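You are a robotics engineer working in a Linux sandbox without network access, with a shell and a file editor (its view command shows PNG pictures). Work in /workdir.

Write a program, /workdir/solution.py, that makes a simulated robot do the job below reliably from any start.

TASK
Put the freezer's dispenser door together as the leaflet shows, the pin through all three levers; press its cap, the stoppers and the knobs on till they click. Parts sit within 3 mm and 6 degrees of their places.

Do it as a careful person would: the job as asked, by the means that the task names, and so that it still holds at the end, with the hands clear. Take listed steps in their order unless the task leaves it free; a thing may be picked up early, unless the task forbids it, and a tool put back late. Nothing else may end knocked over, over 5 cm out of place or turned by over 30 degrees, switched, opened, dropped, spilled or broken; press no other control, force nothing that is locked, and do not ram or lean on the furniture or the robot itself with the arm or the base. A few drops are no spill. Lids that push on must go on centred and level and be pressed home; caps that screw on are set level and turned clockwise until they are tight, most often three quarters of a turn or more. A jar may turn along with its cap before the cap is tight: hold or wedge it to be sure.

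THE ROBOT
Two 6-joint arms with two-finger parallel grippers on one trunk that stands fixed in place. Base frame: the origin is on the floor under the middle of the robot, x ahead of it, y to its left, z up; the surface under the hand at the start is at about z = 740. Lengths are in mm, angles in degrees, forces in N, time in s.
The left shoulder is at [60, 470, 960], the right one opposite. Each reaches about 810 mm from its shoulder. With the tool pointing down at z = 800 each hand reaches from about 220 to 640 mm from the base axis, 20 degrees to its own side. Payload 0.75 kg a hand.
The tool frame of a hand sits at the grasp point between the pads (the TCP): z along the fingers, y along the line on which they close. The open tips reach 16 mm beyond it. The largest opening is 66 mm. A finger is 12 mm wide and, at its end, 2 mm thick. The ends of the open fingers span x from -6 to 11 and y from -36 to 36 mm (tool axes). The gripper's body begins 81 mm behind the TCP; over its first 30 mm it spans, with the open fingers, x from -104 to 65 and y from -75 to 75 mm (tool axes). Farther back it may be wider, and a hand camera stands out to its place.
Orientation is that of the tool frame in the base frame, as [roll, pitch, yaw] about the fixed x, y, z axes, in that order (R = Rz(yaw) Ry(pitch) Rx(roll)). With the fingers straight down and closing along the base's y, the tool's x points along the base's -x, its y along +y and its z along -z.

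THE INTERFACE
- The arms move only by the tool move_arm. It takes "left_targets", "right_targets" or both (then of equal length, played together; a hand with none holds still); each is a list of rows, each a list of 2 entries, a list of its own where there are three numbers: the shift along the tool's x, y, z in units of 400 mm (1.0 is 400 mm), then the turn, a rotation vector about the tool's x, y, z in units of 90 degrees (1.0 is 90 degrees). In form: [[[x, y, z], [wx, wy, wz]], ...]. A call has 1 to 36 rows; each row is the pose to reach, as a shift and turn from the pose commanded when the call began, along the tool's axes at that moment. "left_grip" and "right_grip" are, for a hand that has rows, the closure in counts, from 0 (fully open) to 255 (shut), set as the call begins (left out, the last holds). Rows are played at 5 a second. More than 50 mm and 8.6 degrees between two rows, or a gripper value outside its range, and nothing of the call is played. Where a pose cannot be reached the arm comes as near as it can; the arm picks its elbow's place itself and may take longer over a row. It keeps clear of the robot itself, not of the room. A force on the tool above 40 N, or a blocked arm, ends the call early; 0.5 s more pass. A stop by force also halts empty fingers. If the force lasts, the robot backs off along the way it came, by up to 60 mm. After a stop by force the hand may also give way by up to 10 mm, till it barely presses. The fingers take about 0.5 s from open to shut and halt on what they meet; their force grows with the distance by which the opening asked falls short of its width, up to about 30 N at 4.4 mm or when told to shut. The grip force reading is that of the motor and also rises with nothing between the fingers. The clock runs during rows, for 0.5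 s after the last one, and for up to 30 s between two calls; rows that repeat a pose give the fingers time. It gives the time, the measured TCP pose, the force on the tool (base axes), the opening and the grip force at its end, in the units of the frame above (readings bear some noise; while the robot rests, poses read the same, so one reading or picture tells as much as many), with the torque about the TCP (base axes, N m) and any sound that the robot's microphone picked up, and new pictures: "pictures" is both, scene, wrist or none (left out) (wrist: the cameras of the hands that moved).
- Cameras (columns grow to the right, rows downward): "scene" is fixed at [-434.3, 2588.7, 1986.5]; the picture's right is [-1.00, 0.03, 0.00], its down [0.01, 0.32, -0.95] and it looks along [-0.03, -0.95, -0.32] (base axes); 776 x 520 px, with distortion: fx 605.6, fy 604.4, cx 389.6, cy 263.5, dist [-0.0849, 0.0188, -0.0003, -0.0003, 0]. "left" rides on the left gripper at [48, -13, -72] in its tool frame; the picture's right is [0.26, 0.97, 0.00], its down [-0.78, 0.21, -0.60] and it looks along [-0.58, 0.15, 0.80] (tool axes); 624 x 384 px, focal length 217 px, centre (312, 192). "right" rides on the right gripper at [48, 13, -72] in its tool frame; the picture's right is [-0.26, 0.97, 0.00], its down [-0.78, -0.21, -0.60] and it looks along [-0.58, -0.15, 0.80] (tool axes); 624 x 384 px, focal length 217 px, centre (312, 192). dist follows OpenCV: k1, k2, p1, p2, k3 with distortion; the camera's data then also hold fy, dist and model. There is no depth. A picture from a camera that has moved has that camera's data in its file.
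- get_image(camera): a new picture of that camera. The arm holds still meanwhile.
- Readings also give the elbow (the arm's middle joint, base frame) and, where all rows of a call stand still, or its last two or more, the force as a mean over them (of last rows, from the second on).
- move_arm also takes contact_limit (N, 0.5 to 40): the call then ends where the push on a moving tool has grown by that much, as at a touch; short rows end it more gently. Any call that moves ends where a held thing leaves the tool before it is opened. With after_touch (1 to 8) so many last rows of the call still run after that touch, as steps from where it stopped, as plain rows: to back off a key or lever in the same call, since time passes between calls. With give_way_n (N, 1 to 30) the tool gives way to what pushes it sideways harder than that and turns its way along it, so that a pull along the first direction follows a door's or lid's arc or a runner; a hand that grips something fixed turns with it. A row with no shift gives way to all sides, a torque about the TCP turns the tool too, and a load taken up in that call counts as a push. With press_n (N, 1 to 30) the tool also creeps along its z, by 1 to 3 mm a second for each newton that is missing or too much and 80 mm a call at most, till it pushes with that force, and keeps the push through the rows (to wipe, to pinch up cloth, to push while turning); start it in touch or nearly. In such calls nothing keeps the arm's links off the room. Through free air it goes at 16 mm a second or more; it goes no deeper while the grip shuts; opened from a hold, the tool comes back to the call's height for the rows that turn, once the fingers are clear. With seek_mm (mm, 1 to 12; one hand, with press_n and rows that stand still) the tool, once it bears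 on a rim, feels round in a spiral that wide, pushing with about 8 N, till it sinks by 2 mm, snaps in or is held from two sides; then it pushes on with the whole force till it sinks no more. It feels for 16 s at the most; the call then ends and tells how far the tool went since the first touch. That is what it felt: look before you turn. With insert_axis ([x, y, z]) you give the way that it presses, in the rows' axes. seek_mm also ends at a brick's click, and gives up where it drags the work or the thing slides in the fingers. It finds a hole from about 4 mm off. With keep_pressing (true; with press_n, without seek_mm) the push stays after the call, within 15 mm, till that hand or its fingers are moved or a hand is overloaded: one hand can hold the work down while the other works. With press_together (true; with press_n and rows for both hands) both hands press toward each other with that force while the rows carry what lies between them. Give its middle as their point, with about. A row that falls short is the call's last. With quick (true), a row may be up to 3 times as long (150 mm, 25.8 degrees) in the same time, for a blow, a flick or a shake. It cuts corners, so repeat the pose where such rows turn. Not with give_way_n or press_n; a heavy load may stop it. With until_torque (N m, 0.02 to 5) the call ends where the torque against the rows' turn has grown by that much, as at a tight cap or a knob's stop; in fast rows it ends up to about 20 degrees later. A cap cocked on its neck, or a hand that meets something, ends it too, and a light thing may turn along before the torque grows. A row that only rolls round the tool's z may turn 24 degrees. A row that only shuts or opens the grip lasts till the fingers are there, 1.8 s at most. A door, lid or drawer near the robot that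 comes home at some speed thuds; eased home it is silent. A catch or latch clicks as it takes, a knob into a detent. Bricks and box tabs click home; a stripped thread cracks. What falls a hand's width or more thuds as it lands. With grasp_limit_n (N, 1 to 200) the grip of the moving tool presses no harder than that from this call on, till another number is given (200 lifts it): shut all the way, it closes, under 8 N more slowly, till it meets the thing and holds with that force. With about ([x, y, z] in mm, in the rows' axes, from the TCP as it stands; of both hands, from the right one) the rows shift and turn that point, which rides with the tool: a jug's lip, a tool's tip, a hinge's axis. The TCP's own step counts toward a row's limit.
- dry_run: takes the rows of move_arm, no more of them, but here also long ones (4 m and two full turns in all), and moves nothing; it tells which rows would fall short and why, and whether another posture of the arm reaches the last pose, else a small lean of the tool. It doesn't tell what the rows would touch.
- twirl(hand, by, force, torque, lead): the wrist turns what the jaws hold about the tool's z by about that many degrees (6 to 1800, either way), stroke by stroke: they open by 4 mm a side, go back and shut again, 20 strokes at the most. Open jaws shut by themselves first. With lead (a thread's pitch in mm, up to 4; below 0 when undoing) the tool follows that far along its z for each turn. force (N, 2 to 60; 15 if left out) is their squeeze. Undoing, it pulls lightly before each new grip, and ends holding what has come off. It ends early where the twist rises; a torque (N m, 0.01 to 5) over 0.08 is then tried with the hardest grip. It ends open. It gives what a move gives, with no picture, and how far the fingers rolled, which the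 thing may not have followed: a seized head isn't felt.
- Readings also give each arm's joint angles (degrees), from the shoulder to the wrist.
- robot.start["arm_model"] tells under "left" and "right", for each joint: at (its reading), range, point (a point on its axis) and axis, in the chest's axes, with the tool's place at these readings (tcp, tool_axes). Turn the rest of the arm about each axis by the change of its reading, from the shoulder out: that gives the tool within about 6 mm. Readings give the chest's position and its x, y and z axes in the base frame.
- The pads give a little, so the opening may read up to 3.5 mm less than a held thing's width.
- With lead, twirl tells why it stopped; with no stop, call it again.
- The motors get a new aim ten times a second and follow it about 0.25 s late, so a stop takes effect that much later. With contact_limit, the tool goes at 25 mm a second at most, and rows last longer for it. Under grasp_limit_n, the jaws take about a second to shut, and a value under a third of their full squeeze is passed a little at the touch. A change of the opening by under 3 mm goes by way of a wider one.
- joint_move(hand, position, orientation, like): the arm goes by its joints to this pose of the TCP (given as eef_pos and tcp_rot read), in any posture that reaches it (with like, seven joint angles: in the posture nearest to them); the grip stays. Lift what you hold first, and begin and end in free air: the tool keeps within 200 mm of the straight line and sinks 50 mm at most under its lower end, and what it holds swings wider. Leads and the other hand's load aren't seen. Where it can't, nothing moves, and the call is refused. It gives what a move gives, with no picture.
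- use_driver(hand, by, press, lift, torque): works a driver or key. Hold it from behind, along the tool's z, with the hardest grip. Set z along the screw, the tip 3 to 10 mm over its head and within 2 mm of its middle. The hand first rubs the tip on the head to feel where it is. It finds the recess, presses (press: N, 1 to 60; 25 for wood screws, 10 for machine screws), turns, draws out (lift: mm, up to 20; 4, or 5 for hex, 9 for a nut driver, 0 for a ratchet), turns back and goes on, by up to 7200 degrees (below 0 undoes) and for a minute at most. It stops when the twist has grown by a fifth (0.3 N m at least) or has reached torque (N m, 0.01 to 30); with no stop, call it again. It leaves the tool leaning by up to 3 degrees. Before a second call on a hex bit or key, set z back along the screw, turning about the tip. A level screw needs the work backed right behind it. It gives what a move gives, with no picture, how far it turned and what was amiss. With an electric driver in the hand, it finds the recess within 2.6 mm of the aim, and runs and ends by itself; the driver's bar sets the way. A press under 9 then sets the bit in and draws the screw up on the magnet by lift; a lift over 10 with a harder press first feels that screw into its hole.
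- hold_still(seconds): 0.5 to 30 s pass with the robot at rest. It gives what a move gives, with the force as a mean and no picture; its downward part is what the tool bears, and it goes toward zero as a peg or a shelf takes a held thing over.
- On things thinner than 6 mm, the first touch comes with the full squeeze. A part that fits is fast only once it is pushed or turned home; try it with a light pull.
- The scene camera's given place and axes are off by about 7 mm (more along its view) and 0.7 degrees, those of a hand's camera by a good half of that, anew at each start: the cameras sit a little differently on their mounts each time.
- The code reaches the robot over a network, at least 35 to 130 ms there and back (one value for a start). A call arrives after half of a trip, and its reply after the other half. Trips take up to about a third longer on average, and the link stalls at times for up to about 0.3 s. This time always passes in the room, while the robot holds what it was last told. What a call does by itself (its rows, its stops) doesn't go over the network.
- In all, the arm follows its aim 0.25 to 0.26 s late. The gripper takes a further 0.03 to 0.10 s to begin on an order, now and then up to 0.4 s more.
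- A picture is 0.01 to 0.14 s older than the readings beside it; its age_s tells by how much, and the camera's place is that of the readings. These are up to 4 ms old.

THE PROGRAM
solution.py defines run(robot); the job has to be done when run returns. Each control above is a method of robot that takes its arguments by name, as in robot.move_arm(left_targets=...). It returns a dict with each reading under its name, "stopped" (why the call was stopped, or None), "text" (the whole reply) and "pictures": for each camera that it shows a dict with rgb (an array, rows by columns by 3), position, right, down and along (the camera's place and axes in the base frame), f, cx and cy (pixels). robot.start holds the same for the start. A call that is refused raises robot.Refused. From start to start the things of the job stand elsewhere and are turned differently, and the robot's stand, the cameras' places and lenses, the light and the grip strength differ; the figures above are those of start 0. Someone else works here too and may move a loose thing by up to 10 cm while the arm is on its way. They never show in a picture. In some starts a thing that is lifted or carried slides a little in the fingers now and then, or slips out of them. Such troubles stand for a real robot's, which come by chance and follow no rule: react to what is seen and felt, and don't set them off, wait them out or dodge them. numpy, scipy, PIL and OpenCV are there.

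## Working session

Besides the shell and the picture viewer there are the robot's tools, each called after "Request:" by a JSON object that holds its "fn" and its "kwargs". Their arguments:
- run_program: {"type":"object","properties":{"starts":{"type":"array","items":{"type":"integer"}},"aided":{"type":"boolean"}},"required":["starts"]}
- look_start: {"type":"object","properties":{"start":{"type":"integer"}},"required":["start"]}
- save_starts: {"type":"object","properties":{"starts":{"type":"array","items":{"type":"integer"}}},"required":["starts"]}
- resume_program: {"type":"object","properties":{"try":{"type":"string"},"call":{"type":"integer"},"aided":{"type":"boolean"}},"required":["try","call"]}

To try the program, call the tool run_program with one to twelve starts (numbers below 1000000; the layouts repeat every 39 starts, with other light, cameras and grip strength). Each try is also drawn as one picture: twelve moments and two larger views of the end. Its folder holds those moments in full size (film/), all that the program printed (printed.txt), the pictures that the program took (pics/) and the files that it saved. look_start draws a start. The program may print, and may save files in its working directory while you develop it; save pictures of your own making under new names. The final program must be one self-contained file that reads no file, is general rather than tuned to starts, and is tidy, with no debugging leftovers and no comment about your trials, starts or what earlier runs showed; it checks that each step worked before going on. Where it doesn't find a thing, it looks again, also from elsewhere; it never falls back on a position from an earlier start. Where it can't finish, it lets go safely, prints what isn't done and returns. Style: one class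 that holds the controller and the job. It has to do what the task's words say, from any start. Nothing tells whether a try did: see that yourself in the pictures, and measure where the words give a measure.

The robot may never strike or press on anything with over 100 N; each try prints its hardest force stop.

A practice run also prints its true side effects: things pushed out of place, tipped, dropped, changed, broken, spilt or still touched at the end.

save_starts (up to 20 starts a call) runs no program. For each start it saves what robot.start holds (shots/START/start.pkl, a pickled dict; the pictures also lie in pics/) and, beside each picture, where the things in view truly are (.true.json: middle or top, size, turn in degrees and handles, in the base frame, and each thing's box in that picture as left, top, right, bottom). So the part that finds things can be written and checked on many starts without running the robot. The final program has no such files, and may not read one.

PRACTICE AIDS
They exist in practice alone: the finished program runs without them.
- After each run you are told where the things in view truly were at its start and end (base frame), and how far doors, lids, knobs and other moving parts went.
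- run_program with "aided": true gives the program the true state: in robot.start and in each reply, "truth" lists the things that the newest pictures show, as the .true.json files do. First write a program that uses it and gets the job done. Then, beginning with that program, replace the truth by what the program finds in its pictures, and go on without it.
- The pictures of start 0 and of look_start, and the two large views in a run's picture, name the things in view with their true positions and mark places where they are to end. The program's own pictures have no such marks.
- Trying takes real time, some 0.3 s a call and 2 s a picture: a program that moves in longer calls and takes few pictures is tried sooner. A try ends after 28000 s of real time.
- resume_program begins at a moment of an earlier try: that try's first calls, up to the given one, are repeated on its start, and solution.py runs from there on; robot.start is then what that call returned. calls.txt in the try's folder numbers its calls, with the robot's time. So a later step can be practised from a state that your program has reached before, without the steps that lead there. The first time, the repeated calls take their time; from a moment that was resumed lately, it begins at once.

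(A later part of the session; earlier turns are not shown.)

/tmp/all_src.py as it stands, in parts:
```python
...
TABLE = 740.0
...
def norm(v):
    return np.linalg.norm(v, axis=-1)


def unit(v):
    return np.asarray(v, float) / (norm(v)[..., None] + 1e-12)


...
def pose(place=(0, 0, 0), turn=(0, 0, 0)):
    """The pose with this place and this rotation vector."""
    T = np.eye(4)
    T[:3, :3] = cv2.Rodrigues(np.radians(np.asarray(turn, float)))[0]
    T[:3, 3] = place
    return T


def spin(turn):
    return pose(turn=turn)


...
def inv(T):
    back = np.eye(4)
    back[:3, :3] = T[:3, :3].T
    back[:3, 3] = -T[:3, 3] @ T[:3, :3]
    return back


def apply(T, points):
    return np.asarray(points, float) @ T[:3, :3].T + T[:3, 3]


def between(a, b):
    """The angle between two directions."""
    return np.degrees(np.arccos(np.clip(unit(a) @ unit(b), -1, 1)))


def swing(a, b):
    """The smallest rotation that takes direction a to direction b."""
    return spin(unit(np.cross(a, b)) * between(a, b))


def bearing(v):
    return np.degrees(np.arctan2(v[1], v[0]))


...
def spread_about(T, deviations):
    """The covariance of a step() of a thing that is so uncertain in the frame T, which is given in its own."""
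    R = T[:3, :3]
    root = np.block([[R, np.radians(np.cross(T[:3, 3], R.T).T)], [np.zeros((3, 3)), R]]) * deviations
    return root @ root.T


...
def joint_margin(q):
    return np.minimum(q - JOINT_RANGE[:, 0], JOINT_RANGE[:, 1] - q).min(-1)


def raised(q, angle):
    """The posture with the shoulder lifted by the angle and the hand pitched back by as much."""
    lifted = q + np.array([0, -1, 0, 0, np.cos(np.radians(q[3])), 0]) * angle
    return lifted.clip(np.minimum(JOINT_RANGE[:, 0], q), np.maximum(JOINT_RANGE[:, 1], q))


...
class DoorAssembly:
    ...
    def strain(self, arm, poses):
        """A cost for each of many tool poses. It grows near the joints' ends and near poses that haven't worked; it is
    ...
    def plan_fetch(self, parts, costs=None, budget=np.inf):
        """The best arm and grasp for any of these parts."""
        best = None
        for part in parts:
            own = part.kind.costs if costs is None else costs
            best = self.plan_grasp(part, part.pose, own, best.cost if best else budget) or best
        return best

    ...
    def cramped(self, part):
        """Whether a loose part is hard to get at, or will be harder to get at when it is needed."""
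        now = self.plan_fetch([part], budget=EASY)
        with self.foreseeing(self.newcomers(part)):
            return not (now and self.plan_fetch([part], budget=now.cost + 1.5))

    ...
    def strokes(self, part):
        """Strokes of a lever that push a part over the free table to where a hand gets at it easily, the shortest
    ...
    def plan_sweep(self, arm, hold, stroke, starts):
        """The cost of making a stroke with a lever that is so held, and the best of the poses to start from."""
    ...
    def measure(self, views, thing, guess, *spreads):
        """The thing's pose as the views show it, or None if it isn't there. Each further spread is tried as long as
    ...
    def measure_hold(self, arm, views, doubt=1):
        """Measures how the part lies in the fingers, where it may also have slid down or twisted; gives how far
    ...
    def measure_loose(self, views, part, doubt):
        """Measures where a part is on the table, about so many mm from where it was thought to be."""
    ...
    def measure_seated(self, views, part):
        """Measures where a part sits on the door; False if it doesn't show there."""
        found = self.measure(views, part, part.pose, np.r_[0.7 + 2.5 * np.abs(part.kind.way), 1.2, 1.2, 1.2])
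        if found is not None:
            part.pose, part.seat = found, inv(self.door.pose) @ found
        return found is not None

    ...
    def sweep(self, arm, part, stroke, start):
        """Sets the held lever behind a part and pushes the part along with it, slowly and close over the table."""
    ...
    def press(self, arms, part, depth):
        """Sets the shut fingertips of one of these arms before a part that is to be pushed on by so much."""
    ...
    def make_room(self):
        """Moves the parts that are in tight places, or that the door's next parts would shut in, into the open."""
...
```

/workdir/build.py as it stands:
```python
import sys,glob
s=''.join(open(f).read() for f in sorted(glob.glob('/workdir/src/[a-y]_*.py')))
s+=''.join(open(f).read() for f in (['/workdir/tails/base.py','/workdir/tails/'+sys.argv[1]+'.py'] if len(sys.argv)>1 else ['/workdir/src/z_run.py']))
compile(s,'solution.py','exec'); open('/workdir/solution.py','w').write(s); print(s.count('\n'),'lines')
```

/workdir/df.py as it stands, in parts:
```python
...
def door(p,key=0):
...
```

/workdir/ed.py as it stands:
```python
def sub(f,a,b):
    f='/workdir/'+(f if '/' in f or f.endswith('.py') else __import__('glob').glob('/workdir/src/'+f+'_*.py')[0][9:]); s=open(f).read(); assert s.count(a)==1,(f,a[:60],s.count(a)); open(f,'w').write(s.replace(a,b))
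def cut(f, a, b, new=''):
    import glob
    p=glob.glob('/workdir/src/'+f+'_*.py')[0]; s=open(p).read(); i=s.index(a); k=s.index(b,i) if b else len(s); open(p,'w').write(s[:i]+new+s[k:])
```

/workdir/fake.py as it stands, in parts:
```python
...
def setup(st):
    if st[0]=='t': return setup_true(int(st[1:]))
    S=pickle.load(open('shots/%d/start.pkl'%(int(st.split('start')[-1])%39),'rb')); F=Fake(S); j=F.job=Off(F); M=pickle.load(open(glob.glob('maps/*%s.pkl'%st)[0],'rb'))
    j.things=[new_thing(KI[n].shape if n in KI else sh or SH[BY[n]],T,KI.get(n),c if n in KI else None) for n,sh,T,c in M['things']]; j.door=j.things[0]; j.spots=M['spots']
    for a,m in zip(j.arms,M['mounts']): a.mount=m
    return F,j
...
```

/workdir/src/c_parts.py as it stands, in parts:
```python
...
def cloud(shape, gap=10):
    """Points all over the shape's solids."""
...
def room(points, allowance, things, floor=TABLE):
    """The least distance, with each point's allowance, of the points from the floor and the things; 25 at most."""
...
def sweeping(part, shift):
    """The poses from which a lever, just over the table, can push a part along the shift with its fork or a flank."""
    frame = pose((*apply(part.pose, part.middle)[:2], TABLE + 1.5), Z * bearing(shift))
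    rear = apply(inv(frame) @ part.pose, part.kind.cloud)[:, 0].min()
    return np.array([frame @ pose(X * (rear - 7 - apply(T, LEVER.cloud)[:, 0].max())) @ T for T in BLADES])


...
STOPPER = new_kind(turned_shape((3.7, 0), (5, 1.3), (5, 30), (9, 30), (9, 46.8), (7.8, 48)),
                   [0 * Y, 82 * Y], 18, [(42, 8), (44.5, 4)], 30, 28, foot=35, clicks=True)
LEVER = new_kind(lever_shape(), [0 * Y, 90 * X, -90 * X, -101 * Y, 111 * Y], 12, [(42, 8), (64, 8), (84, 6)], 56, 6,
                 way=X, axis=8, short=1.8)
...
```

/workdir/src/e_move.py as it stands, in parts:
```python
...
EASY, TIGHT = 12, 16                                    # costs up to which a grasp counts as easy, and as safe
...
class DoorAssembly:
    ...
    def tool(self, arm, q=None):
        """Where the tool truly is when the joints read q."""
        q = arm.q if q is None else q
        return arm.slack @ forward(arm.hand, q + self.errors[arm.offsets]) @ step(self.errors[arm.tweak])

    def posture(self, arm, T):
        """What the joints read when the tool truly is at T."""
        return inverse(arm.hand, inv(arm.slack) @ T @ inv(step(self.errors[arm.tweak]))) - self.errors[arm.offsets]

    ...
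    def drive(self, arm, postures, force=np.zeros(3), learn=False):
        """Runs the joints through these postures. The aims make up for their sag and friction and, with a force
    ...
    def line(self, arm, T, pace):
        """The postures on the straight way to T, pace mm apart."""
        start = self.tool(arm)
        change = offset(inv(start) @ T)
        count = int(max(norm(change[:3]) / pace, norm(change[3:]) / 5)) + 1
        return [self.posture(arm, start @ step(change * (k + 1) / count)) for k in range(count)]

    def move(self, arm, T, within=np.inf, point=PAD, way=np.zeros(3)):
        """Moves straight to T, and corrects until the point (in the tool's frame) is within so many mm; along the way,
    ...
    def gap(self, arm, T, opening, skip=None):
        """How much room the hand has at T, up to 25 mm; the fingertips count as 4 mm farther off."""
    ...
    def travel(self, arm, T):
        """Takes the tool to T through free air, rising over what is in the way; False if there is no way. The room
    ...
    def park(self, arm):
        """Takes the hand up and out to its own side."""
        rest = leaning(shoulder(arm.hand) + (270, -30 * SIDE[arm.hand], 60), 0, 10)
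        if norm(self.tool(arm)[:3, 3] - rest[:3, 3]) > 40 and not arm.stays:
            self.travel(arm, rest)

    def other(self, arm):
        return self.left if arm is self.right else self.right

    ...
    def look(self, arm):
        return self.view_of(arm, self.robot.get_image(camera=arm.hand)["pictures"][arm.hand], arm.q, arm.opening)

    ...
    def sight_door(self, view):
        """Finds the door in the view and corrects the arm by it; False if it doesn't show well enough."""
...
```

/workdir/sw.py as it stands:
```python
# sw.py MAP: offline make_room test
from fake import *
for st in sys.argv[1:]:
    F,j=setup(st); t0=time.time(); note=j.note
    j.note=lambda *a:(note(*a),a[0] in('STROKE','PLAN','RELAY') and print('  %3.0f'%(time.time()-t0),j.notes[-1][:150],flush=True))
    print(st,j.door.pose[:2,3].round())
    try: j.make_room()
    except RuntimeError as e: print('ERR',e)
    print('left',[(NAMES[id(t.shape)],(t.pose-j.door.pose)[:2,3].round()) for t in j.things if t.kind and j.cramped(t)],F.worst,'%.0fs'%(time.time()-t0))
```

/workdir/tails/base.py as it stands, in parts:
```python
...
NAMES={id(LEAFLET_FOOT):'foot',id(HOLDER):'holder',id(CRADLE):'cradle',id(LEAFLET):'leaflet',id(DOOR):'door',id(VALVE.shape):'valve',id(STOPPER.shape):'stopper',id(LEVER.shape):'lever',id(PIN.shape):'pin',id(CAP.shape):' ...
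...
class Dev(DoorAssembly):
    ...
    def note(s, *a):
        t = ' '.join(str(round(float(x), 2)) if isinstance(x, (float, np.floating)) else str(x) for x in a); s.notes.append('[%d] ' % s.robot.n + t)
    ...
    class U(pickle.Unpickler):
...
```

```bash
cd /workdir; cat > sx.py <<'E'
from fake import *
import fake
for st in sys.argv[1:]:
    F,j=setup(st); print(st)
    for part in [t for t in j.things if t.kind and j.cramped(t) and not j.plan_fetch([t],budget=TIGHT)]:
      print(NAMES[id(part.shape)],(part.pose-j.door.pose)[:2,3].round())
      for stroke,starts in itertools.islice(j.strokes(part),3):
        for name,lean in (('up',(0,0,0)),('x-15',(0,-15,0)),('x+15',(0,15,0)),('y+15',(-15,0,0)),('y-15',(15,0,0)),('x-25',(0,-25,0))):
            S=[]
            for T in starts:
                c=apply(T,(20,0,0)); U=pose(c)@spin(lean)@pose(-c)@T; U[2,3]+=TABLE+1.5-apply(U,LEVER.cloud)[:,2].min()
                if min(room(apply(pose(stroke*s)@U,LEVER.cloud),0,[t for t in j.things if t is not part],0) for s in (0,.5,1))>5: S.append(U)
            if not S: continue
            S=np.array(S); G=LEVER.grasps[LEVER.costs[0]>=8]
            R=[(j.plan_sweep(arm,inv(g),stroke,S),arm,g) for arm in j.arms for g in G]; R.sort(key=lambda r:r[0][0])
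            (c,T),arm,g=R[0]; H=T@g
            print('  ',stroke.round(),name,len(S),arm.hand,'cost %.1f'%c,'n<10',sum(r[0][0]<10 for r in R),'n<20',sum(r[0][0]<20 for r in R),'fork',round(bearing(T[:3,0])),'tilt',round(between(H[:3,2],-Z)),'head',round(bearing(H[:3,2])),'gap %.0f %.0f'%(j.gap(arm,H,8),j.gap(arm,pose(stroke)@H,8)),j.posture(arm,H).round(),flush=True)
E
export OMP_NUM_THREADS=1; (timeout 550 python sx.py start26 > /tmp/g1.txt 2>&1 &) ; timeout 550 python sx.py start15 start28; cat /tmp/g1.txt
```

```text
start15
knob [ 94. -63.]
   [ -0. -57.   0.] up 10 right cost 13.0 n<10 0 n<20 4 fork 168 tilt 60 head 64 gap 7 18 [ 34.  70.  35.  56.  32. -68.]
   [ -0. -57.   0.] x-15 10 right cost 9.9 n<10 1 n<20 8 fork 180 tilt 53 head 72 gap 8 25 [ 34.  69.  31.  46.  44. -81.]
   [ -0. -57.   0.] x+15 10 left cost inf n<10 0 n<20 0 fork -90 tilt 80 head -93 gap -3 -4 [-22.  91.  11. -84.  69.  85.]
   [ -0. -57.   0.] y+15 10 left cost 4.4 n<10 6 n<20 11 fork -90 tilt 37 head -38 gap 11 11 [-36.  54.  55.  -2.  34. -21.]
   [ -0. -57.   0.] y-15 10 right cost 2.1 n<10 18 n<20 30 fork 0 tilt 38 head 43 gap 12 15 [40. 63. 37.  2. 42. 18.]
   [ -0. -57.   0.] x-25 7 right cost 10.7 n<10 0 n<20 5 fork 167 tilt 52 head 75 gap 7 15 [ 34.  67.  34.  47.  45. -97.]
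   [ 15. -55.   0.] up 4 left cost inf n<10 0 n<20 0 fork -75 tilt 80 head -75 gap -30 -30 [ -26.   70.   58. -109.   52.  131.]
   [ 15. -55.   0.] x-15 4 right cost 15.2 n<10 0 n<20 1 fork -164 tilt 40 head 42 gap 5 7 [ 42.  68.  27.  -0.  46. -20.]
   [ 15. -55.   0.] x+15 4 left cost inf n<10 0 n<20 0 fork -75 tilt 76 head -78 gap -30 -18 [-25.  72.  49. -98.  52. 105.]
   [ 15. -55.   0.] y+15 4 left cost 7.2 n<10 2 n<20 3 fork -74 tilt 39 head -45 gap 9 8 [-36.  51.  61. -12.  30.  -4.]
   [ 15. -55.   0.] y-15 4 right cost 2.0 n<10 6 n<20 10 fork -74 tilt 41 head 52 gap 13 20 [40. 64. 34. 12. 42. -0.]
   [ 15. -55.   0.] x-25 3 left cost inf n<10 0 n<20 0 fork -151 tilt 58 head -148 gap -5 -15 [-27.  83.  11. -52. 114. 124.]
   [ 42. 156.   0.] up 4 left cost inf n<10 0 n<20 0 fork 75 tilt 80 head 75 gap -3 -6 [ -56.   88.   11.   70.  128. -110.]
   [ 42. 156.   0.] x-15 4 left cost inf n<10 0 n<20 0 fork 75 tilt 84 head 73 gap -4 -23 [ -57.   89.   11.   74.  128. -122.]
   [ 42. 156.   0.] x+15 4 left cost inf n<10 0 n<20 0 fork 75 tilt 76 head 78 gap 8 -4 [-55.  87.  11.  66. 129. -97.]
   [ 42. 156.   0.] y+15 4 left cost inf n<10 0 n<20 0 fork 74 tilt 66 head 74 gap 6 -6 [ -55.   84.   11.   57.  122. -118.]
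   [ 42. 156.   0.] y-15 4 left cost inf n<10 0 n<20 0 fork 74 tilt 95 head 75 gap -24 -24 [-57.  91.  11.  85. 132. -98.]
   [ 42. 156.   0.] x-25 4 left cost inf n<10 0 n<20 0 fork 76 tilt 87 head 72 gap -8 -12 [ -58.   89.   11.   78.  129. -130.]
start28
stopper [118. -60.]
   [-28. -49.   0.] up 13 left cost inf n<10 0 n<20 0 fork -120 tilt 80 head -120 gap -15 -14 [-21.  89.  11. -78.  97. 102.]
   [-28. -49.   0.] x-15 13 left cost inf n<10 0 n<20 0 fork -119 tilt 73 head -117 gap -5 -0 [-21.  87.  11. -72.  93. 113.]
   [-28. -49.   0.] x+15 13 left cost inf n<10 0 n<20 0 fork -119 tilt 88 head -121 gap -15 -15 [-20.  91.  11. -85. 101.  90.]
   [-28. -49.   0.] y+15 13 left cost 9.0 n<10 2 n<20 5 fork -29 tilt 38 head -41 gap 10 10 [-35.  64.  35.  -5.  44. -15.]
   [-28. -49.   0.] y-15 13 right cost 4.3 n<10 10 n<20 14 fork 151 tilt 61 head 53 gap 22 25 [ 31.  68.  40.  57.  23. -54.]
   [-28. -49.   0.] x-25 11 left cost inf n<10 0 n<20 0 fork -118 tilt 69 head -114 gap 18 4 [-22.  86.  11. -69.  89. 121.]
   [-15. -55.   0.] up 13 right cost 9.6 n<10 1 n<20 3 fork 165 tilt 60 head 53 gap 9 11 [ 35.  69.  36.  45.  22. -52.]
   [-15. -55.   0.] x-15 13 right cost 18.1 n<10 0 n<20 1 fork 152 tilt 56 head 62 gap 4 14 [ 34.  69.  33.  44.  34. -73.]
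   [-15. -55.   0.] x+15 13 left cost inf n<10 0 n<20 0 fork -105 tilt 84 head -107 gap -15 -15 [-20.  91.  11. -85.  86.  87.]
   [-15. -55.   0.] y+15 13 left cost inf n<10 0 n<20 0 fork -106 tilt 95 head -105 gap -21 -21 [-19.  94.  11. -96.  87. 110.]
   [-15. -55.   0.] y-15 13 right cost 4.0 n<10 9 n<20 11 fork 165 tilt 61 head 52 gap 16 23 [ 32.  67.  40.  55.  21. -51.]
   [-15. -55.   0.] x-25 13 left cost inf n<10 0 n<20 0 fork -104 tilt 75 head -99 gap 3 -4 [-22.  89.  11. -77.  76. 122.]
   [ -0. -57.   0.] up 13 right cost 13.6 n<10 0 n<20 2 fork 0 tilt 60 head 64 gap 6 21 [ 33.  69.  35.  57.  32. -69.]
   [ -0. -57.   0.] x-15 13 right cost 16.6 n<10 0 n<20 1 fork 180 tilt 55 head 65 gap 4 25 [ 34.  68.  35.  46.  36. -77.]
   [ -0. -57.   0.] x+15 13 left cost inf n<10 0 n<20 0 fork -90 tilt 80 head -93 gap 4 -3 [-21.  91.  11. -84.  70.  84.]
   [ -0. -57.   0.] y+15 13 left cost inf n<10 0 n<20 0 fork -90 tilt 95 head -90 gap -22 -22 [ -20.   96.   11. -101.   72.  110.]
   [ -0. -57.   0.] y-15 13 right cost 5.6 n<10 7 n<20 17 fork 180 tilt 62 head 58 gap 16 24 [ 31.  69.  37.  61.  27. -61.]
   [ -0. -57.   0.] x-25 13 right cost 8.1 n<10 1 n<20 3 fork 180 tilt 45 head 65 gap 9 21 [ 36.  69.  27.  28.  46. -78.]
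start26
stopper [82. 72.]
   [ 0. 42.  0.] up 4 left cost 5.5 n<10 5 n<20 7 fork 180 tilt 50 head -68 gap 11 17 [-33.  67.  34. -41.  42.  57.]
   [ 0. 42.  0.] x-15 4 left cost 7.1 n<10 5 n<20 14 fork 180 tilt 36 head -55 gap 8 8 [-39.  65.  32. -13.  49.  47.]
   [ 0. 42.  0.] x+15 4 left cost 9.8 n<10 1 n<20 1 fork 180 tilt 63 head -66 gap 9 21 [-31.  69.  39. -68.  33.  67.]
   [ 0. 42.  0.] y+15 4 left cost 0.9 n<10 30 n<20 43 fork 90 tilt 41 head -53 gap 13 13 [-38.  60.  42. -15.  39.   5.]
   [ 0. 42.  0.] y-15 4 right cost 7.4 n<10 1 n<20 3 fork 90 tilt 37 head 38 gap 7 8 [38. 54. 54. -0. 34. 24.]
   [ 0. 42.  0.] x-25 3 left cost 9.7 n<10 1 n<20 12 fork 180 tilt 39 head -77 gap 8 9 [-35.  67.  28. -30.  58.  91.]
   [  -0. -177.    0.] up 1 left cost inf n<10 0 n<20 0 fork -90 tilt 80 head -90 gap -10 -19 [-20.  78.  40. -90.  68. 116.]
   [  -0. -177.    0.] x-15 1 left cost inf n<10 0 n<20 0 fork -90 tilt 80 head -87 gap -9 -33 [-20.  73.  52. -95.  66. 139.]
   [  -0. -177.    0.] y+15 1 left cost inf n<10 0 n<20 0 fork -90 tilt 95 head -90 gap -34 -34 [ -18.   88.   30. -103.   76.  121.]
   [  -0. -177.    0.] y-15 1 left cost inf n<10 0 n<20 0 fork -90 tilt 65 head -90 gap 7 -19 [-22.  72.  40. -73.  61. 103.]
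knob [112. -62.]
   [-30. -30.   0.] up 9 right cost 0.7 n<10 49 n<20 59 fork 147 tilt 50 head 51 gap 24 18 [ 26.  58.  53.  42.  29. -55.]
   [-30. -30.   0.] x-15 9 right cost 0.1 n<10 61 n<20 78 fork 134 tilt 32 head 28 gap 20 14 [ 33.  58.  43.  -4.  47. -14.]
   [-30. -30.   0.] x+15 8 right cost 1.4 n<10 52 n<20 75 fork 122 tilt 50 head 51 gap 25 18 [ 25.  63.  42.  36.  33. -35.]
   [-30. -30.   0.] y+15 6 right cost 1.0 n<10 19 n<20 25 fork 124 tilt 48 head 53 gap 23 16 [ 28.  61.  44.  33.  35. -56.]
   [-30. -30.   0.] y-15 9 right cost 0.0 n<10 95 n<20 106 fork -44 tilt 36 head 33 gap 19 17 [32. 55. 50.  1. 39. 24.]
   [-30. -30.   0.] x-25 7 right cost 0.5 n<10 64 n<20 79 fork 144 tilt 29 head 44 gap 25 17 [ 32.  59.  40.   8.  52. -75.]
   [-21. -36.   0.] up 9 right cost 0.6 n<10 54 n<20 55 fork 162 tilt 50 head 50 gap 23 17 [ 28.  58.  53.  40.  27. -52.]
   [-21. -36.   0.] x-15 9 right cost 0.1 n<10 45 n<20 61 fork 149 tilt 33 head 23 gap 17 15 [35. 58. 43. -9. 47.  0.]
   [-21. -36.   0.] x+15 8 right cost 0.9 n<10 56 n<20 72 fork 149 tilt 49 head 45 gap 25 14 [ 28.  61.  46.  29.  29. -25.]
   [-21. -36.   0.] y+15 7 right cost 1.1 n<10 24 n<20 32 fork 163 tilt 48 head 52 gap 19 15 [ 29.  62.  43.  31.  33. -52.]
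   [-21. -36.   0.] y-15 9 right cost 0.1 n<10 83 n<20 94 fork -29 tilt 36 head 32 gap 15 16 [33. 54. 52. -0. 38. 27.]
   [-21. -36.   0.] x-25 8 right cost 0.4 n<10 51 n<20 68 fork 148 tilt 30 head 42 gap 25 15 [ 33.  56.  47.   7.  47. -69.]
   [-11. -41.   0.] up 12 right cost 0.1 n<10 68 n<20 69 fork -15 tilt 30 head 33 gap 14 14 [36. 58. 43. -2. 49.  4.]
   [-11. -41.   0.] x-15 12 right cost 0.0 n<10 70 n<20 87 fork 152 tilt 32 head 29 gap 16 14 [ 36.  57.  45.  -5.  46. -12.]
```

```bash
cd /workdir; cat cv2_.py; python - <<'E'
import pickle,numpy as np
L=pickle.load(open('runs/026_start65/log.pkl','rb'))
last=None
for p in L['pics']:
    s=[(t['centre'],t.get('tilt')) for t in p['truth'] if 'stopper' in t['name'] and t['centre'][0]>500]
    if s and s!=last: print(p['n'],p['hand'],s); last=s
E
grep -v "^\[[0-9]*\] TEXT *$" runs/026_start65/texts.txt | grep -iv "moved\|played" | tail -5
```

```text
# cv2_.py RUN x y z FROM TO [n half]: crops round a point from the best views between two calls
from dev import *
L,V=load_views(glob.glob('runs/*'+sys.argv[1])[0]); P=np.array(list(map(float,sys.argv[2:5]))); a,b=map(int,sys.argv[5:7]); ims=[]; half=float(sys.argv[8]) if len(sys.argv)>8 else 70
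for v in sorted([v for v in V if a<=v.n<=b],key=lambda v:norm(v.camera[:3,3]-P)):
    l=apply(inv(v.camera),P[None])
    if uncovered(v,l)[0]:
        c=project(v,l)[0]; r=v.f*half/l[0,2]; M=np.array([[-r/160,0,c[0]+r],[0,-r/160,c[1]+r]])
        ims.append(label(cv2.warpAffine(v.rgb[:,:,::-1].copy(),M,(320,320),flags=cv2.WARP_INVERSE_MAP|cv2.INTER_CUBIC),'%d %s %d'%(v.n,v.hand,norm(l[0]))))
tile(ims[:int(sys.argv[7]) if len(sys.argv)>7 else 8],4)
print([t for T in L['truth'][-30:] for t in T or () if norm(t['centre']-P)<60][-1:])
5 left [([603.0, 21.0, 764.0], 0)]
119 left [([603.0, 21.0, 764.0], 1)]
121 left [([603.0, 21.0, 764.0], 0)]
171 left [([602.0, 94.0, 765.0], 142)]
173 left [([602.0, 119.0, 748.0], 82)]
[176] TEXT left joints allow a turn about the tool's z of: [280.0, -70.0]
[177] TEXT left joints allow a turn about the tool's z of: [280.0, -70.0]
[178] TEXT left joints allow a turn about the tool's z of: [280.0, -70.0]
[179] TEXT left joints allow a turn about the tool's z of: [280.0, -70.0]
[180] TEXT left joints allow a turn about the tool's z of: [180.0, -160.0]
```

```bash
cd /workdir; cat > /tmp/e3.py <<'E'
from ed import sub, cut
cut('c', 'def sweeping(part', 'def tightness', '''def sweeping(part, shift):
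    """The poses from which a lever, just over the table, can push a part along the shift with its fork or a flank.
    It may lean, except at a stopper, which topples unless it is pushed at its very foot."""
    frame = pose((*apply(part.pose, part.middle)[:2], TABLE + 1.5), Z * bearing(shift))
    rear = apply(inv(frame) @ part.pose, part.kind.cloud)[:, 0].min()
    flanks = [spin(Z * yaw) @ pose(-X * 28) for yaw in (78, 90, 102, -78, -90, -102)]
    blades = [np.eye(4)] + flanks + [T @ pose(X * 14) for T in flanks]
    if part.kind is not STOPPER:
        blades += [spin(Y * 15)] + [spin(Y * lean) @ T for lean in (15, -15) for T in flanks]
    bases = [apply(T, LEVER.cloud[LEVER.cloud[:, 2] < 25]) for T in blades]
    return [frame @ pose((rear - 8 - base[:, 0].max(), 0, -base[:, 2].min())) @ T for T, base in zip(blades, bases)]


''')
cut('c', 'BLADES = ', 'DOOR = door_shape')
sub('g', 'stroke = shift + unit(shift) * 12', 'stroke = shift + unit(shift) * 14')
sub('g', '''            cost = self.strain(arm, end)
            return''', '''            cost = self.strain(arm, end) + 100 * (1 - (T @ hold)[2, 2])
            return''')
cut('h', '    def measure_loose(', '    def measure_seated(', '''    def measure_loose(self, view, part, doubt):
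        """Measures where a part is on the table, about so many mm from where it was thought to be; False if it
        doesn't show there."""
        middle = apply(part.pose, part.middle)
        spread = spread_about(inv(part.pose) @ pose(middle), (doubt, doubt, 1.2, 0.4, 0.4, 0.75 * doubt))
        found = self.measure([view], part, part.pose, spread)
        if found is None:
            return False
        if len(part.kind.turns) > 1:
            found = pose(apply(found, part.middle)) @ swing(part.pose[:3, 2], found[:3, 2]) @ pose(-middle) @ part.pose
        part.pose = found
        return True

''')
sub('h', '''        self.measure_loose([self.look(arm)], part, 4)
''', '''        if not self.measure_loose(self.look(arm), part, 4):
            raise RuntimeError("the part isn't where it was")
''')
cut('h', '    def sweep(', '    def press(', '''    def sweep(self, arm, part, stroke, start):
        """Sets the held lever down behind a part and pushes the part along with it, slowly and close over the table."""
        way, up = unit(stroke), Z * 75
        self.park(self.other(arm))
        if not self.travel(arm, pose(up) @ start @ inv(arm.hold)):
            raise RuntimeError("there is no way to the part")
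        view = self.look(arm)
        self.sight_door(view)
        self.measure_hold(arm, [view])
        if not arm.firm:
            raise RuntimeError("the lever has shifted in the fingers")
        T, foot = start @ inv(arm.hold), apply(arm.hold, X * 20)
        for height, within in ((55, 2), (15, 3), (0, 1.5)):
            self.move(arm, pose(Z * height) @ T, within, foot)
        for share in np.linspace(0, 1, int(norm(stroke) / 15) + 2)[1:]:
            self.drive(arm, self.line(arm, pose(stroke * share) @ T, 3), learn=True)
            self.note('SWEEP', apply(self.tool(arm), foot) - apply(pose(stroke * share) @ T, foot))
        part.pose = pose(stroke - way * 12) @ part.pose
        self.move(arm, pose(stroke - way * 25) @ T, 3, foot)
        self.move(arm, pose(stroke - way * 25 + up) @ T)
        self.measure_loose(self.look(arm), part, 8)

''')
E
PYTHONPATH=$PYTHONPATH:/workdir python /tmp/e3.py; export OMP_NUM_THREADS=1; (timeout 550 python sw.py start15 start26 > /tmp/g1.txt 2>&1 &) ; timeout 550 python sw.py start28 start19 start5 t11; sleep 30; cat /tmp/g1.txt
```

```text
start28 [523.  47.]
    8 [0] STROKE [-29.5 -51.1   0. ] 13 inf
   12 [0] STROKE [-15.3 -57.    0. ] 13 23.04
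   15 [0] STROKE [ -0. -59.   0.] 13 26.94
   20 [0] STROKE [ 19.2 -71.5   0. ] 13 30.57
   24 [0] STROKE [ 59.5 103.1   0. ] 10 inf
   26 [0] STROKE [ 34.7 129.4   0. ] 13 inf
   27 [0] STROKE [  0. 134.   0.] 13 inf
   31 [0] PLAN steel left 32.04 [507.3 310.7] tilt 10.1 lean 0.06 head -17.7 gap 25 [-7.5  2.4 44.3]
   32 [9] RELAY [341.5 -50.1 739.6] up 1.0
   33 [16] PLAN steel right 23.78 [341.5 -50.1] tilt 60.0 lean 0.0 head 152.0 gap 14.64 [ 34.4 -18.3  22.5]
   37 [37] RELAY [ 594.6 -338.4  739.6] up 1.0
left [] (np.float64(1.5), 30) 39s
start19 [524. -98.]
    1 [0] PLAN steel left 12.86 [654.6  33.4] tilt 50.09 lean 0.07 head -39.81 gap 13.12 [-26.5  22.1  28.9]
    4 [9] RELAY [ 335.7 -194.7  739.6] up 1.0
   22 [16] STROKE [ 37.  -64.1   0. ] 26 16.25
   34 [16] STROKE [ 23. -86.   0.] 26 14.71
   46 [16] PLAN steel right 15.52 [ 335.7 -194.7] tilt 50.0 lean 0.0 head 144.0 gap 25 [ 27.9 -20.3  28.9]
   51 [39] RELAY [375.3 184.2 739.6] up 1.0
   54 [46] PLAN pink right 7.72 [ 675.5 -127.4] tilt 40.01 lean 0.03 head 21.87 gap 5.54 [ 0.  0. 45.]
   55 [54] RELAY [ 652. -352.  740.] up 1.0
left [] (np.float64(5.2), 30) 58s
start5 [522.  54.]
    8 [0] STROKE [-41.7  41.7   0. ] 26 30.06
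   15 [0] STROKE [-37.   64.1   0. ] 26 inf
   22 [0] STROKE [-19.2 -71.5   0. ] 22 26.94
   29 [0] STROKE [ -0. -74.   0.] 23 17.65
   35 [0] STROKE [-44.5 -77.1   0. ] 20 26.03
   38 [0] STROKE [  26.9 -100.5    0. ] 21 inf
   45 [0] PLAN steel left 18.04 [425.2 256.8] tilt 30.18 lean 0.0 head -49.41 gap 25 [-14.7  17.2  38.9]
   49 [22] RELAY [642.6 549.6 739.6] up 1.0
   50 [29] PLAN steel right 9.0 [646.1 -32.7] tilt 40.02 lean -0.17 head 40.17 gap 12.76 [-11.8  -9.9  42.3]
   53 [38] RELAY [359.7 141.3 739.6] up 1.0
left [] (np.float64(3.0), 18) 55s
t11 [ 470. -100.]
left [] (99,) 1s
start15 [517.  52.]
   16 [0] STROKE [ -0. -59.   0.] 17 21.78
   22 [0] STROKE [ 15.3 -57.    0. ] 11 21.68
   26 [0] STROKE [ 42.4 158.4   0. ] 11 inf
   29 [0] STROKE [  0. 164.   0.] 17 inf
   35 [0] PLAN steel left 30.68 [482.  397.1] tilt 10.22 lean 0.12 head -9.61 gap 25 [-7.9  1.2 44.3]
   36 [9] RELAY [330.6  21.6 739.6] up 1.0
   37 [16] PLAN steel right 22.18 [330.6  21.6] tilt 40.0 lean 0.0 head 144.0 gap 25 [ 23.4 -17.   34.5]
   40 [37] RELAY [327.2 157.7 739.6] up 1.0
left [] (np.float64(8.4), 30) 43s
start26 [516. -45.]
    6 [0] STROKE [ 0. 44.  0.] 4 17.28
   11 [0] STROKE [  -0. -179.    0.] 1 inf
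   15 [0] PLAN steel left 18.06 [606.5 239. ] tilt 50.07 lean 0.0 head -58.04 gap 25 [-18.3  29.3  28.9]
   18 [20] RELAY [599.7 213.3 739.6] up 1.0
   39 [27] STROKE [-31.1 -31.1   0. ] 16 7.9
   56 [27] PLAN steel left 16.9 [599.7 213.3] tilt 10.0 lean 0.0 head -24.0 gap 25 [-7.1  3.2 44.3]
   57 [35] RELAY [351.3  -7.8 739.6] up 1.0
   58 [42] PLAN steel right 8.47 [351.3  -7.8] tilt 40.0 lean 0.0 head 144.0 gap 19.81 [ 23.4 -17.   34.5]
   62 [62] RELAY [ 677.5 -317.9  739.6] up 1.0
   85 [69] STROKE [ 37.  -64.1   0. ] 26 16.47
   99 [69] STROKE [ 23. -86.   0.] 26 15.05
  112 [69] PLAN steel right 19.04 [ 677.5 -317.9] tilt 50.0 lean 0.0 head -40.0 gap 25 [-26.4  22.2  28.9]
  115 [91] RELAY [ 639.3 -271.8  739.6] up 1.0
left [] (np.float64(3.4), 13) 121s
   [ 26. -99.   0.] x-15 4 right cost 3.5 n<10 3 n<20 7 fork -177 tilt 47 head 57 gap 14 16 [ 35.  67.  31.  25.  40. -55.]
   [ 26. -99.   0.] x+15 4 right cost 4.2 n<10 1 n<20 3 fork -75 tilt 60 head 50 gap 13 25 [ 35.  67.  39.  43.  20. -37.]
   [ 26. -99.   0.] y+15 4 left cost inf n<10 0 n<20 0 fork -74 tilt 95 head -75 gap -32 -32 [ -26.   97.   11. -110.   53.  112.]
   [ 26. -99.   0.] y-15 4 right cost 2.7 n<10 13 n<20 15 fork -165 tilt 62 head 57 gap 14 25 [ 30.  64.  48.  71.  26. -72.]
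   [ 26. -99.   0.] x-25 3 right cost 2.4 n<10 6 n<20 12 fork -164 tilt 41 head 50 gap 14 13 [ 37.  65.  33.  12.  43. -59.]
   [-30. 113.   0.] up 4 left cost inf n<10 0 n<20 0 fork 105 tilt 80 head 105 gap -10 -10 [ -49.   87.   11.   56.  149. -124.]
   [-30. 113.   0.] x-15 4 left cost inf n<10 0 n<20 0 fork 105 tilt 76 head 102 gap 4 -2 [ -50.   86.   11.   53.  146. -140.]
   [-30. 113.   0.] x+15 4 left cost inf n<10 0 n<20 0 fork 105 tilt 84 head 107 gap -15 -15 [ -48.   87.   11.   61.  152. -106.]
   [-30. 113.   0.] y+15 4 left cost inf n<10 0 n<20 0 fork 106 tilt 66 head 106 gap 15 9 [ -48.   83.   11.   39.  142. -132.]
   [-30. 113.   0.] y-15 4 right cost 10.4 n<10 0 n<20 3 fork -165 tilt 62 head 57 gap 24 9 [ 24.  61.  55.  77.  30. -82.]
   [-30. 113.   0.] x-25 3 left cost inf n<10 0 n<20 0 fork -177 tilt 55 head -176 gap -14 -14 [-35.  82.  11. -40. 128. 130.]
```

```bash
cd /workdir; cat > /tmp/e4.py <<'E'
from ed import sub, cut
sub('c', '''    It may lean, except at a stopper, which topples unless it is pushed at its very foot."""''', '''    It may lean, but only a little at a stopper, which topples unless it is pushed at its very foot."""''')
sub('c', '''    blades = [np.eye(4)] + flanks + [T @ pose(X * 14) for T in flanks]
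    if part.kind is not STOPPER:
        blades += [spin(Y * 15)] + [spin(Y * lean) @ T for lean in (15, -15) for T in flanks]
''', '''    lean = spin(Y * (4 if part.kind is STOPPER else 15))
    blades = [np.eye(4), lean] + [T for flank in flanks for T in (flank, flank @ pose(X * 14), lean @ flank, inv(lean) @ flank)]
''')
sub('c', '+ 4 * k) for k, grip', '+ 4 * k**0.5) for k, grip')
E
PYTHONPATH=$PYTHONPATH:/workdir python /tmp/e4.py; export OMP_NUM_THREADS=1; (timeout 550 python sw.py start15 start5 > /tmp/g2.txt 2>&1 &) ; timeout 550 python sw.py start28 start26; cat /tmp/g2.txt; python build.py room
```

```text
start28 [523.  47.]
    9 [0] STROKE [-29.5 -51.1   0. ] 26 30.06
   15 [0] STROKE [-15.3 -57.    0. ] 26 20.7
   22 [0] STROKE [ -0. -59.   0.] 26 24.6
   31 [0] STROKE [ 19.2 -71.5   0. ] 26 28.23
   37 [0] STROKE [ 59.5 103.1   0. ] 17 inf
   41 [0] STROKE [ 34.7 129.4   0. ] 26 inf
   43 [0] STROKE [  0. 134.   0.] 26 inf
   50 [0] PLAN steel left 29.7 [507.3 310.7] tilt 10.1 lean 0.06 head -17.7 gap 25 [-7.5  2.4 44.3]
   51 [9] RELAY [341.5 -50.1 739.6] up 1.0
   52 [16] PLAN steel right 21.44 [341.5 -50.1] tilt 60.0 lean 0.0 head 152.0 gap 14.64 [ 34.4 -18.3  22.5]
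   56 [37] RELAY [ 594.6 -338.4  739.6] up 1.0
left [] (np.float64(1.5), 30) 58s
start26 [516. -45.]
   13 [0] STROKE [ 0. 44.  0.] 11 12.51
   24 [0] PLAN steel left 13.29 [606.5 239. ] tilt 50.07 lean 0.0 head -58.04 gap 25 [-18.3  29.3  28.9]
   27 [20] RELAY [599.7 213.3 739.6] up 1.0
   47 [27] STROKE [-31.1 -31.1   0. ] 16 7.9
   64 [27] PLAN steel left 16.9 [599.7 213.3] tilt 10.0 lean 0.0 head -24.0 gap 25 [-7.1  3.2 44.3]
   64 [35] RELAY [351.3  -7.8 739.6] up 1.0
   65 [42] PLAN steel right 8.47 [351.3  -7.8] tilt 40.0 lean 0.0 head 144.0 gap 19.81 [ 23.4 -17.   34.5]
   69 [62] RELAY [ 677.5 -317.9  739.6] up 1.0
   90 [69] STROKE [ 37.  -64.1   0. ] 26 14.12
  105 [69] PLAN steel right 15.43 [ 677.5 -317.9] tilt 40.0 lean 0.0 head 56.0 gap 25 [-16.2 -24.   34.5]
  108 [90] RELAY [ 690.6 -434.4  739.6] up 1.0
left [] (np.float64(-5.8), 77) 113s
start15 [517.  52.]
   13 [0] STROKE [ -0. -59.   0.] 17 19.44
   19 [0] STROKE [ 15.3 -57.    0. ] 11 19.34
   24 [0] STROKE [ 42.4 158.4   0. ] 11 inf
   27 [0] STROKE [  0. 164.   0.] 17 inf
   33 [0] PLAN steel left 28.34 [482.  397.1] tilt 10.22 lean 0.12 head -9.61 gap 25 [-7.9  1.2 44.3]
   34 [9] RELAY [330.6  21.6 739.6] up 1.0
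   34 [16] PLAN steel right 19.84 [330.6  21.6] tilt 40.0 lean 0.0 head 144.0 gap 25 [ 23.4 -17.   34.5]
   37 [37] RELAY [327.2 157.7 739.6] up 1.0
left [] (np.float64(8.4), 30) 40s
start5 [522.  54.]
    9 [0] STROKE [-15.3  57.    0. ] 26 21.85
   16 [0] STROKE [-29.5  51.1   0. ] 26 20.81
   21 [0] STROKE [-41.7  41.7   0. ] 26 27.72
   24 [0] STROKE [-51.1  29.5   0. ] 26 inf
   34 [0] STROKE [ -0. -59.   0.] 23 11.31
   42 [0] PLAN steel left 11.88 [414.8 473.2] tilt 29.96 lean 0.14 head -55.66 gap 25 [-12.7  18.5  39. ]
   46 [21] RELAY [614.  392.  739.6] up 1.0
left [] (np.float64(7.8), 18) 48s
2014 lines
```

```bash
cd /workdir; cat > /tmp/d1.py <<'E'
import sys; sys.argv=['x']
from fake import *
F,j=setup('start5')
p=[t for t in j.things if t.kind is LEVER and j.cramped(t)][0]; pl=j.plan_fetch([p]); print(pl and (pl.cost, pl.arm.hand, j.gap(pl.arm,p.pose@pl.grasp,pl.opening,p), j.posture(pl.arm,p.pose@pl.grasp)))
F,j=setup('start26'); j.make_room()
for m in j.moves:
    if 72<m['n']<80: print(m['n'],m['hand'],m['path'][0].round(),m['path'][-1].round(),joint_margin(m['path']).min().round(1), joint_margin(m['aim']).round(1))
E
OMP_NUM_THREADS=1 PYTHONPATH=$PYTHONPATH:/workdir python /tmp/d1.py
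```

```text
(np.float64(24.685280523282703), 'left', np.float64(1.9106518318020633), array([-29.6,  65.6,  43.6, -64.3,  32.8,  79. ]))
73 right [  3.  45.  68.  43.  49. -76.] [  4.  47.  66.  43.  48. -76.] 24.4 24.4
74 right [  4.  48.  65.  43.  48. -76.] [  5.  51.  63.  42.  47. -75.] 20.5 20.5
76 right [  5.  50.  62.  42.  48. -74.] [  5.  46.  60.  39.  53. -69.] 21.4 25.0
78 right [  7.  47.  57.  36.  54. -62.] [ 41.  68.  11. -12.  68.  45.] -5.8 -5.8
```

```bash
cd /workdir; cat > /tmp/e5.py <<'E'
from ed import sub, cut
sub('c', 'rear - 8 - base', 'rear - 10 - base')
sub('g', 'unit(shift) * 14', 'unit(shift) * 16')
cut('h', '    def sweep(', '    def press(', '''    def sweep(self, arm, part, stroke, start):
        """Sets the held lever down behind a part and pushes the part along with it, slowly and close over the table."""
        def above(T, angle):
            return self.tool(arm, raised(self.posture(arm, T), angle))

        self.park(self.other(arm))
        if not self.travel(arm, above(start @ inv(arm.hold), 8)):
            raise RuntimeError("there is no way to the part")
        view = self.look(arm)
        self.sight_door(view)
        self.measure_hold(arm, [view])
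        if not arm.firm:
            raise RuntimeError("the lever has shifted in the fingers")
        T, foot, way = start @ inv(arm.hold), apply(arm.hold, X * 20), unit(stroke)
        for angle, within in ((5.5, 2), (1.5, 3), (0, 1.5)):
            self.move(arm, above(T, angle), within, foot)
        for share in np.linspace(0, 1, int(norm(stroke) / 15) + 2)[1:]:
            self.drive(arm, self.line(arm, pose(stroke * share) @ T, 3), learn=True)
            self.note('SWEEP', apply(self.tool(arm), foot) - apply(pose(stroke * share) @ T, foot))
        part.pose = pose(stroke - way * 14) @ part.pose
        self.move(arm, pose(stroke - way * 25) @ T, 3, foot)
        self.move(arm, above(self.tool(arm), 8))
        self.measure_loose(self.look(arm), part, 8)

''')
E
PYTHONPATH=$PYTHONPATH:/workdir python /tmp/e5.py; export OMP_NUM_THREADS=1; (timeout 550 python sw.py start15 start28 > /tmp/g2.txt 2>&1 &) ; timeout 550 python sw.py start26 | tail -1; grep left /tmp/g2.txt | grep -v PLAN; python build.py full
```

```text
left [] (np.float64(5.1), 13) 103s
left [] (np.float64(2.8), 30) 46s
left [] (np.float64(2.6), 19) 57s
2010 lines
```

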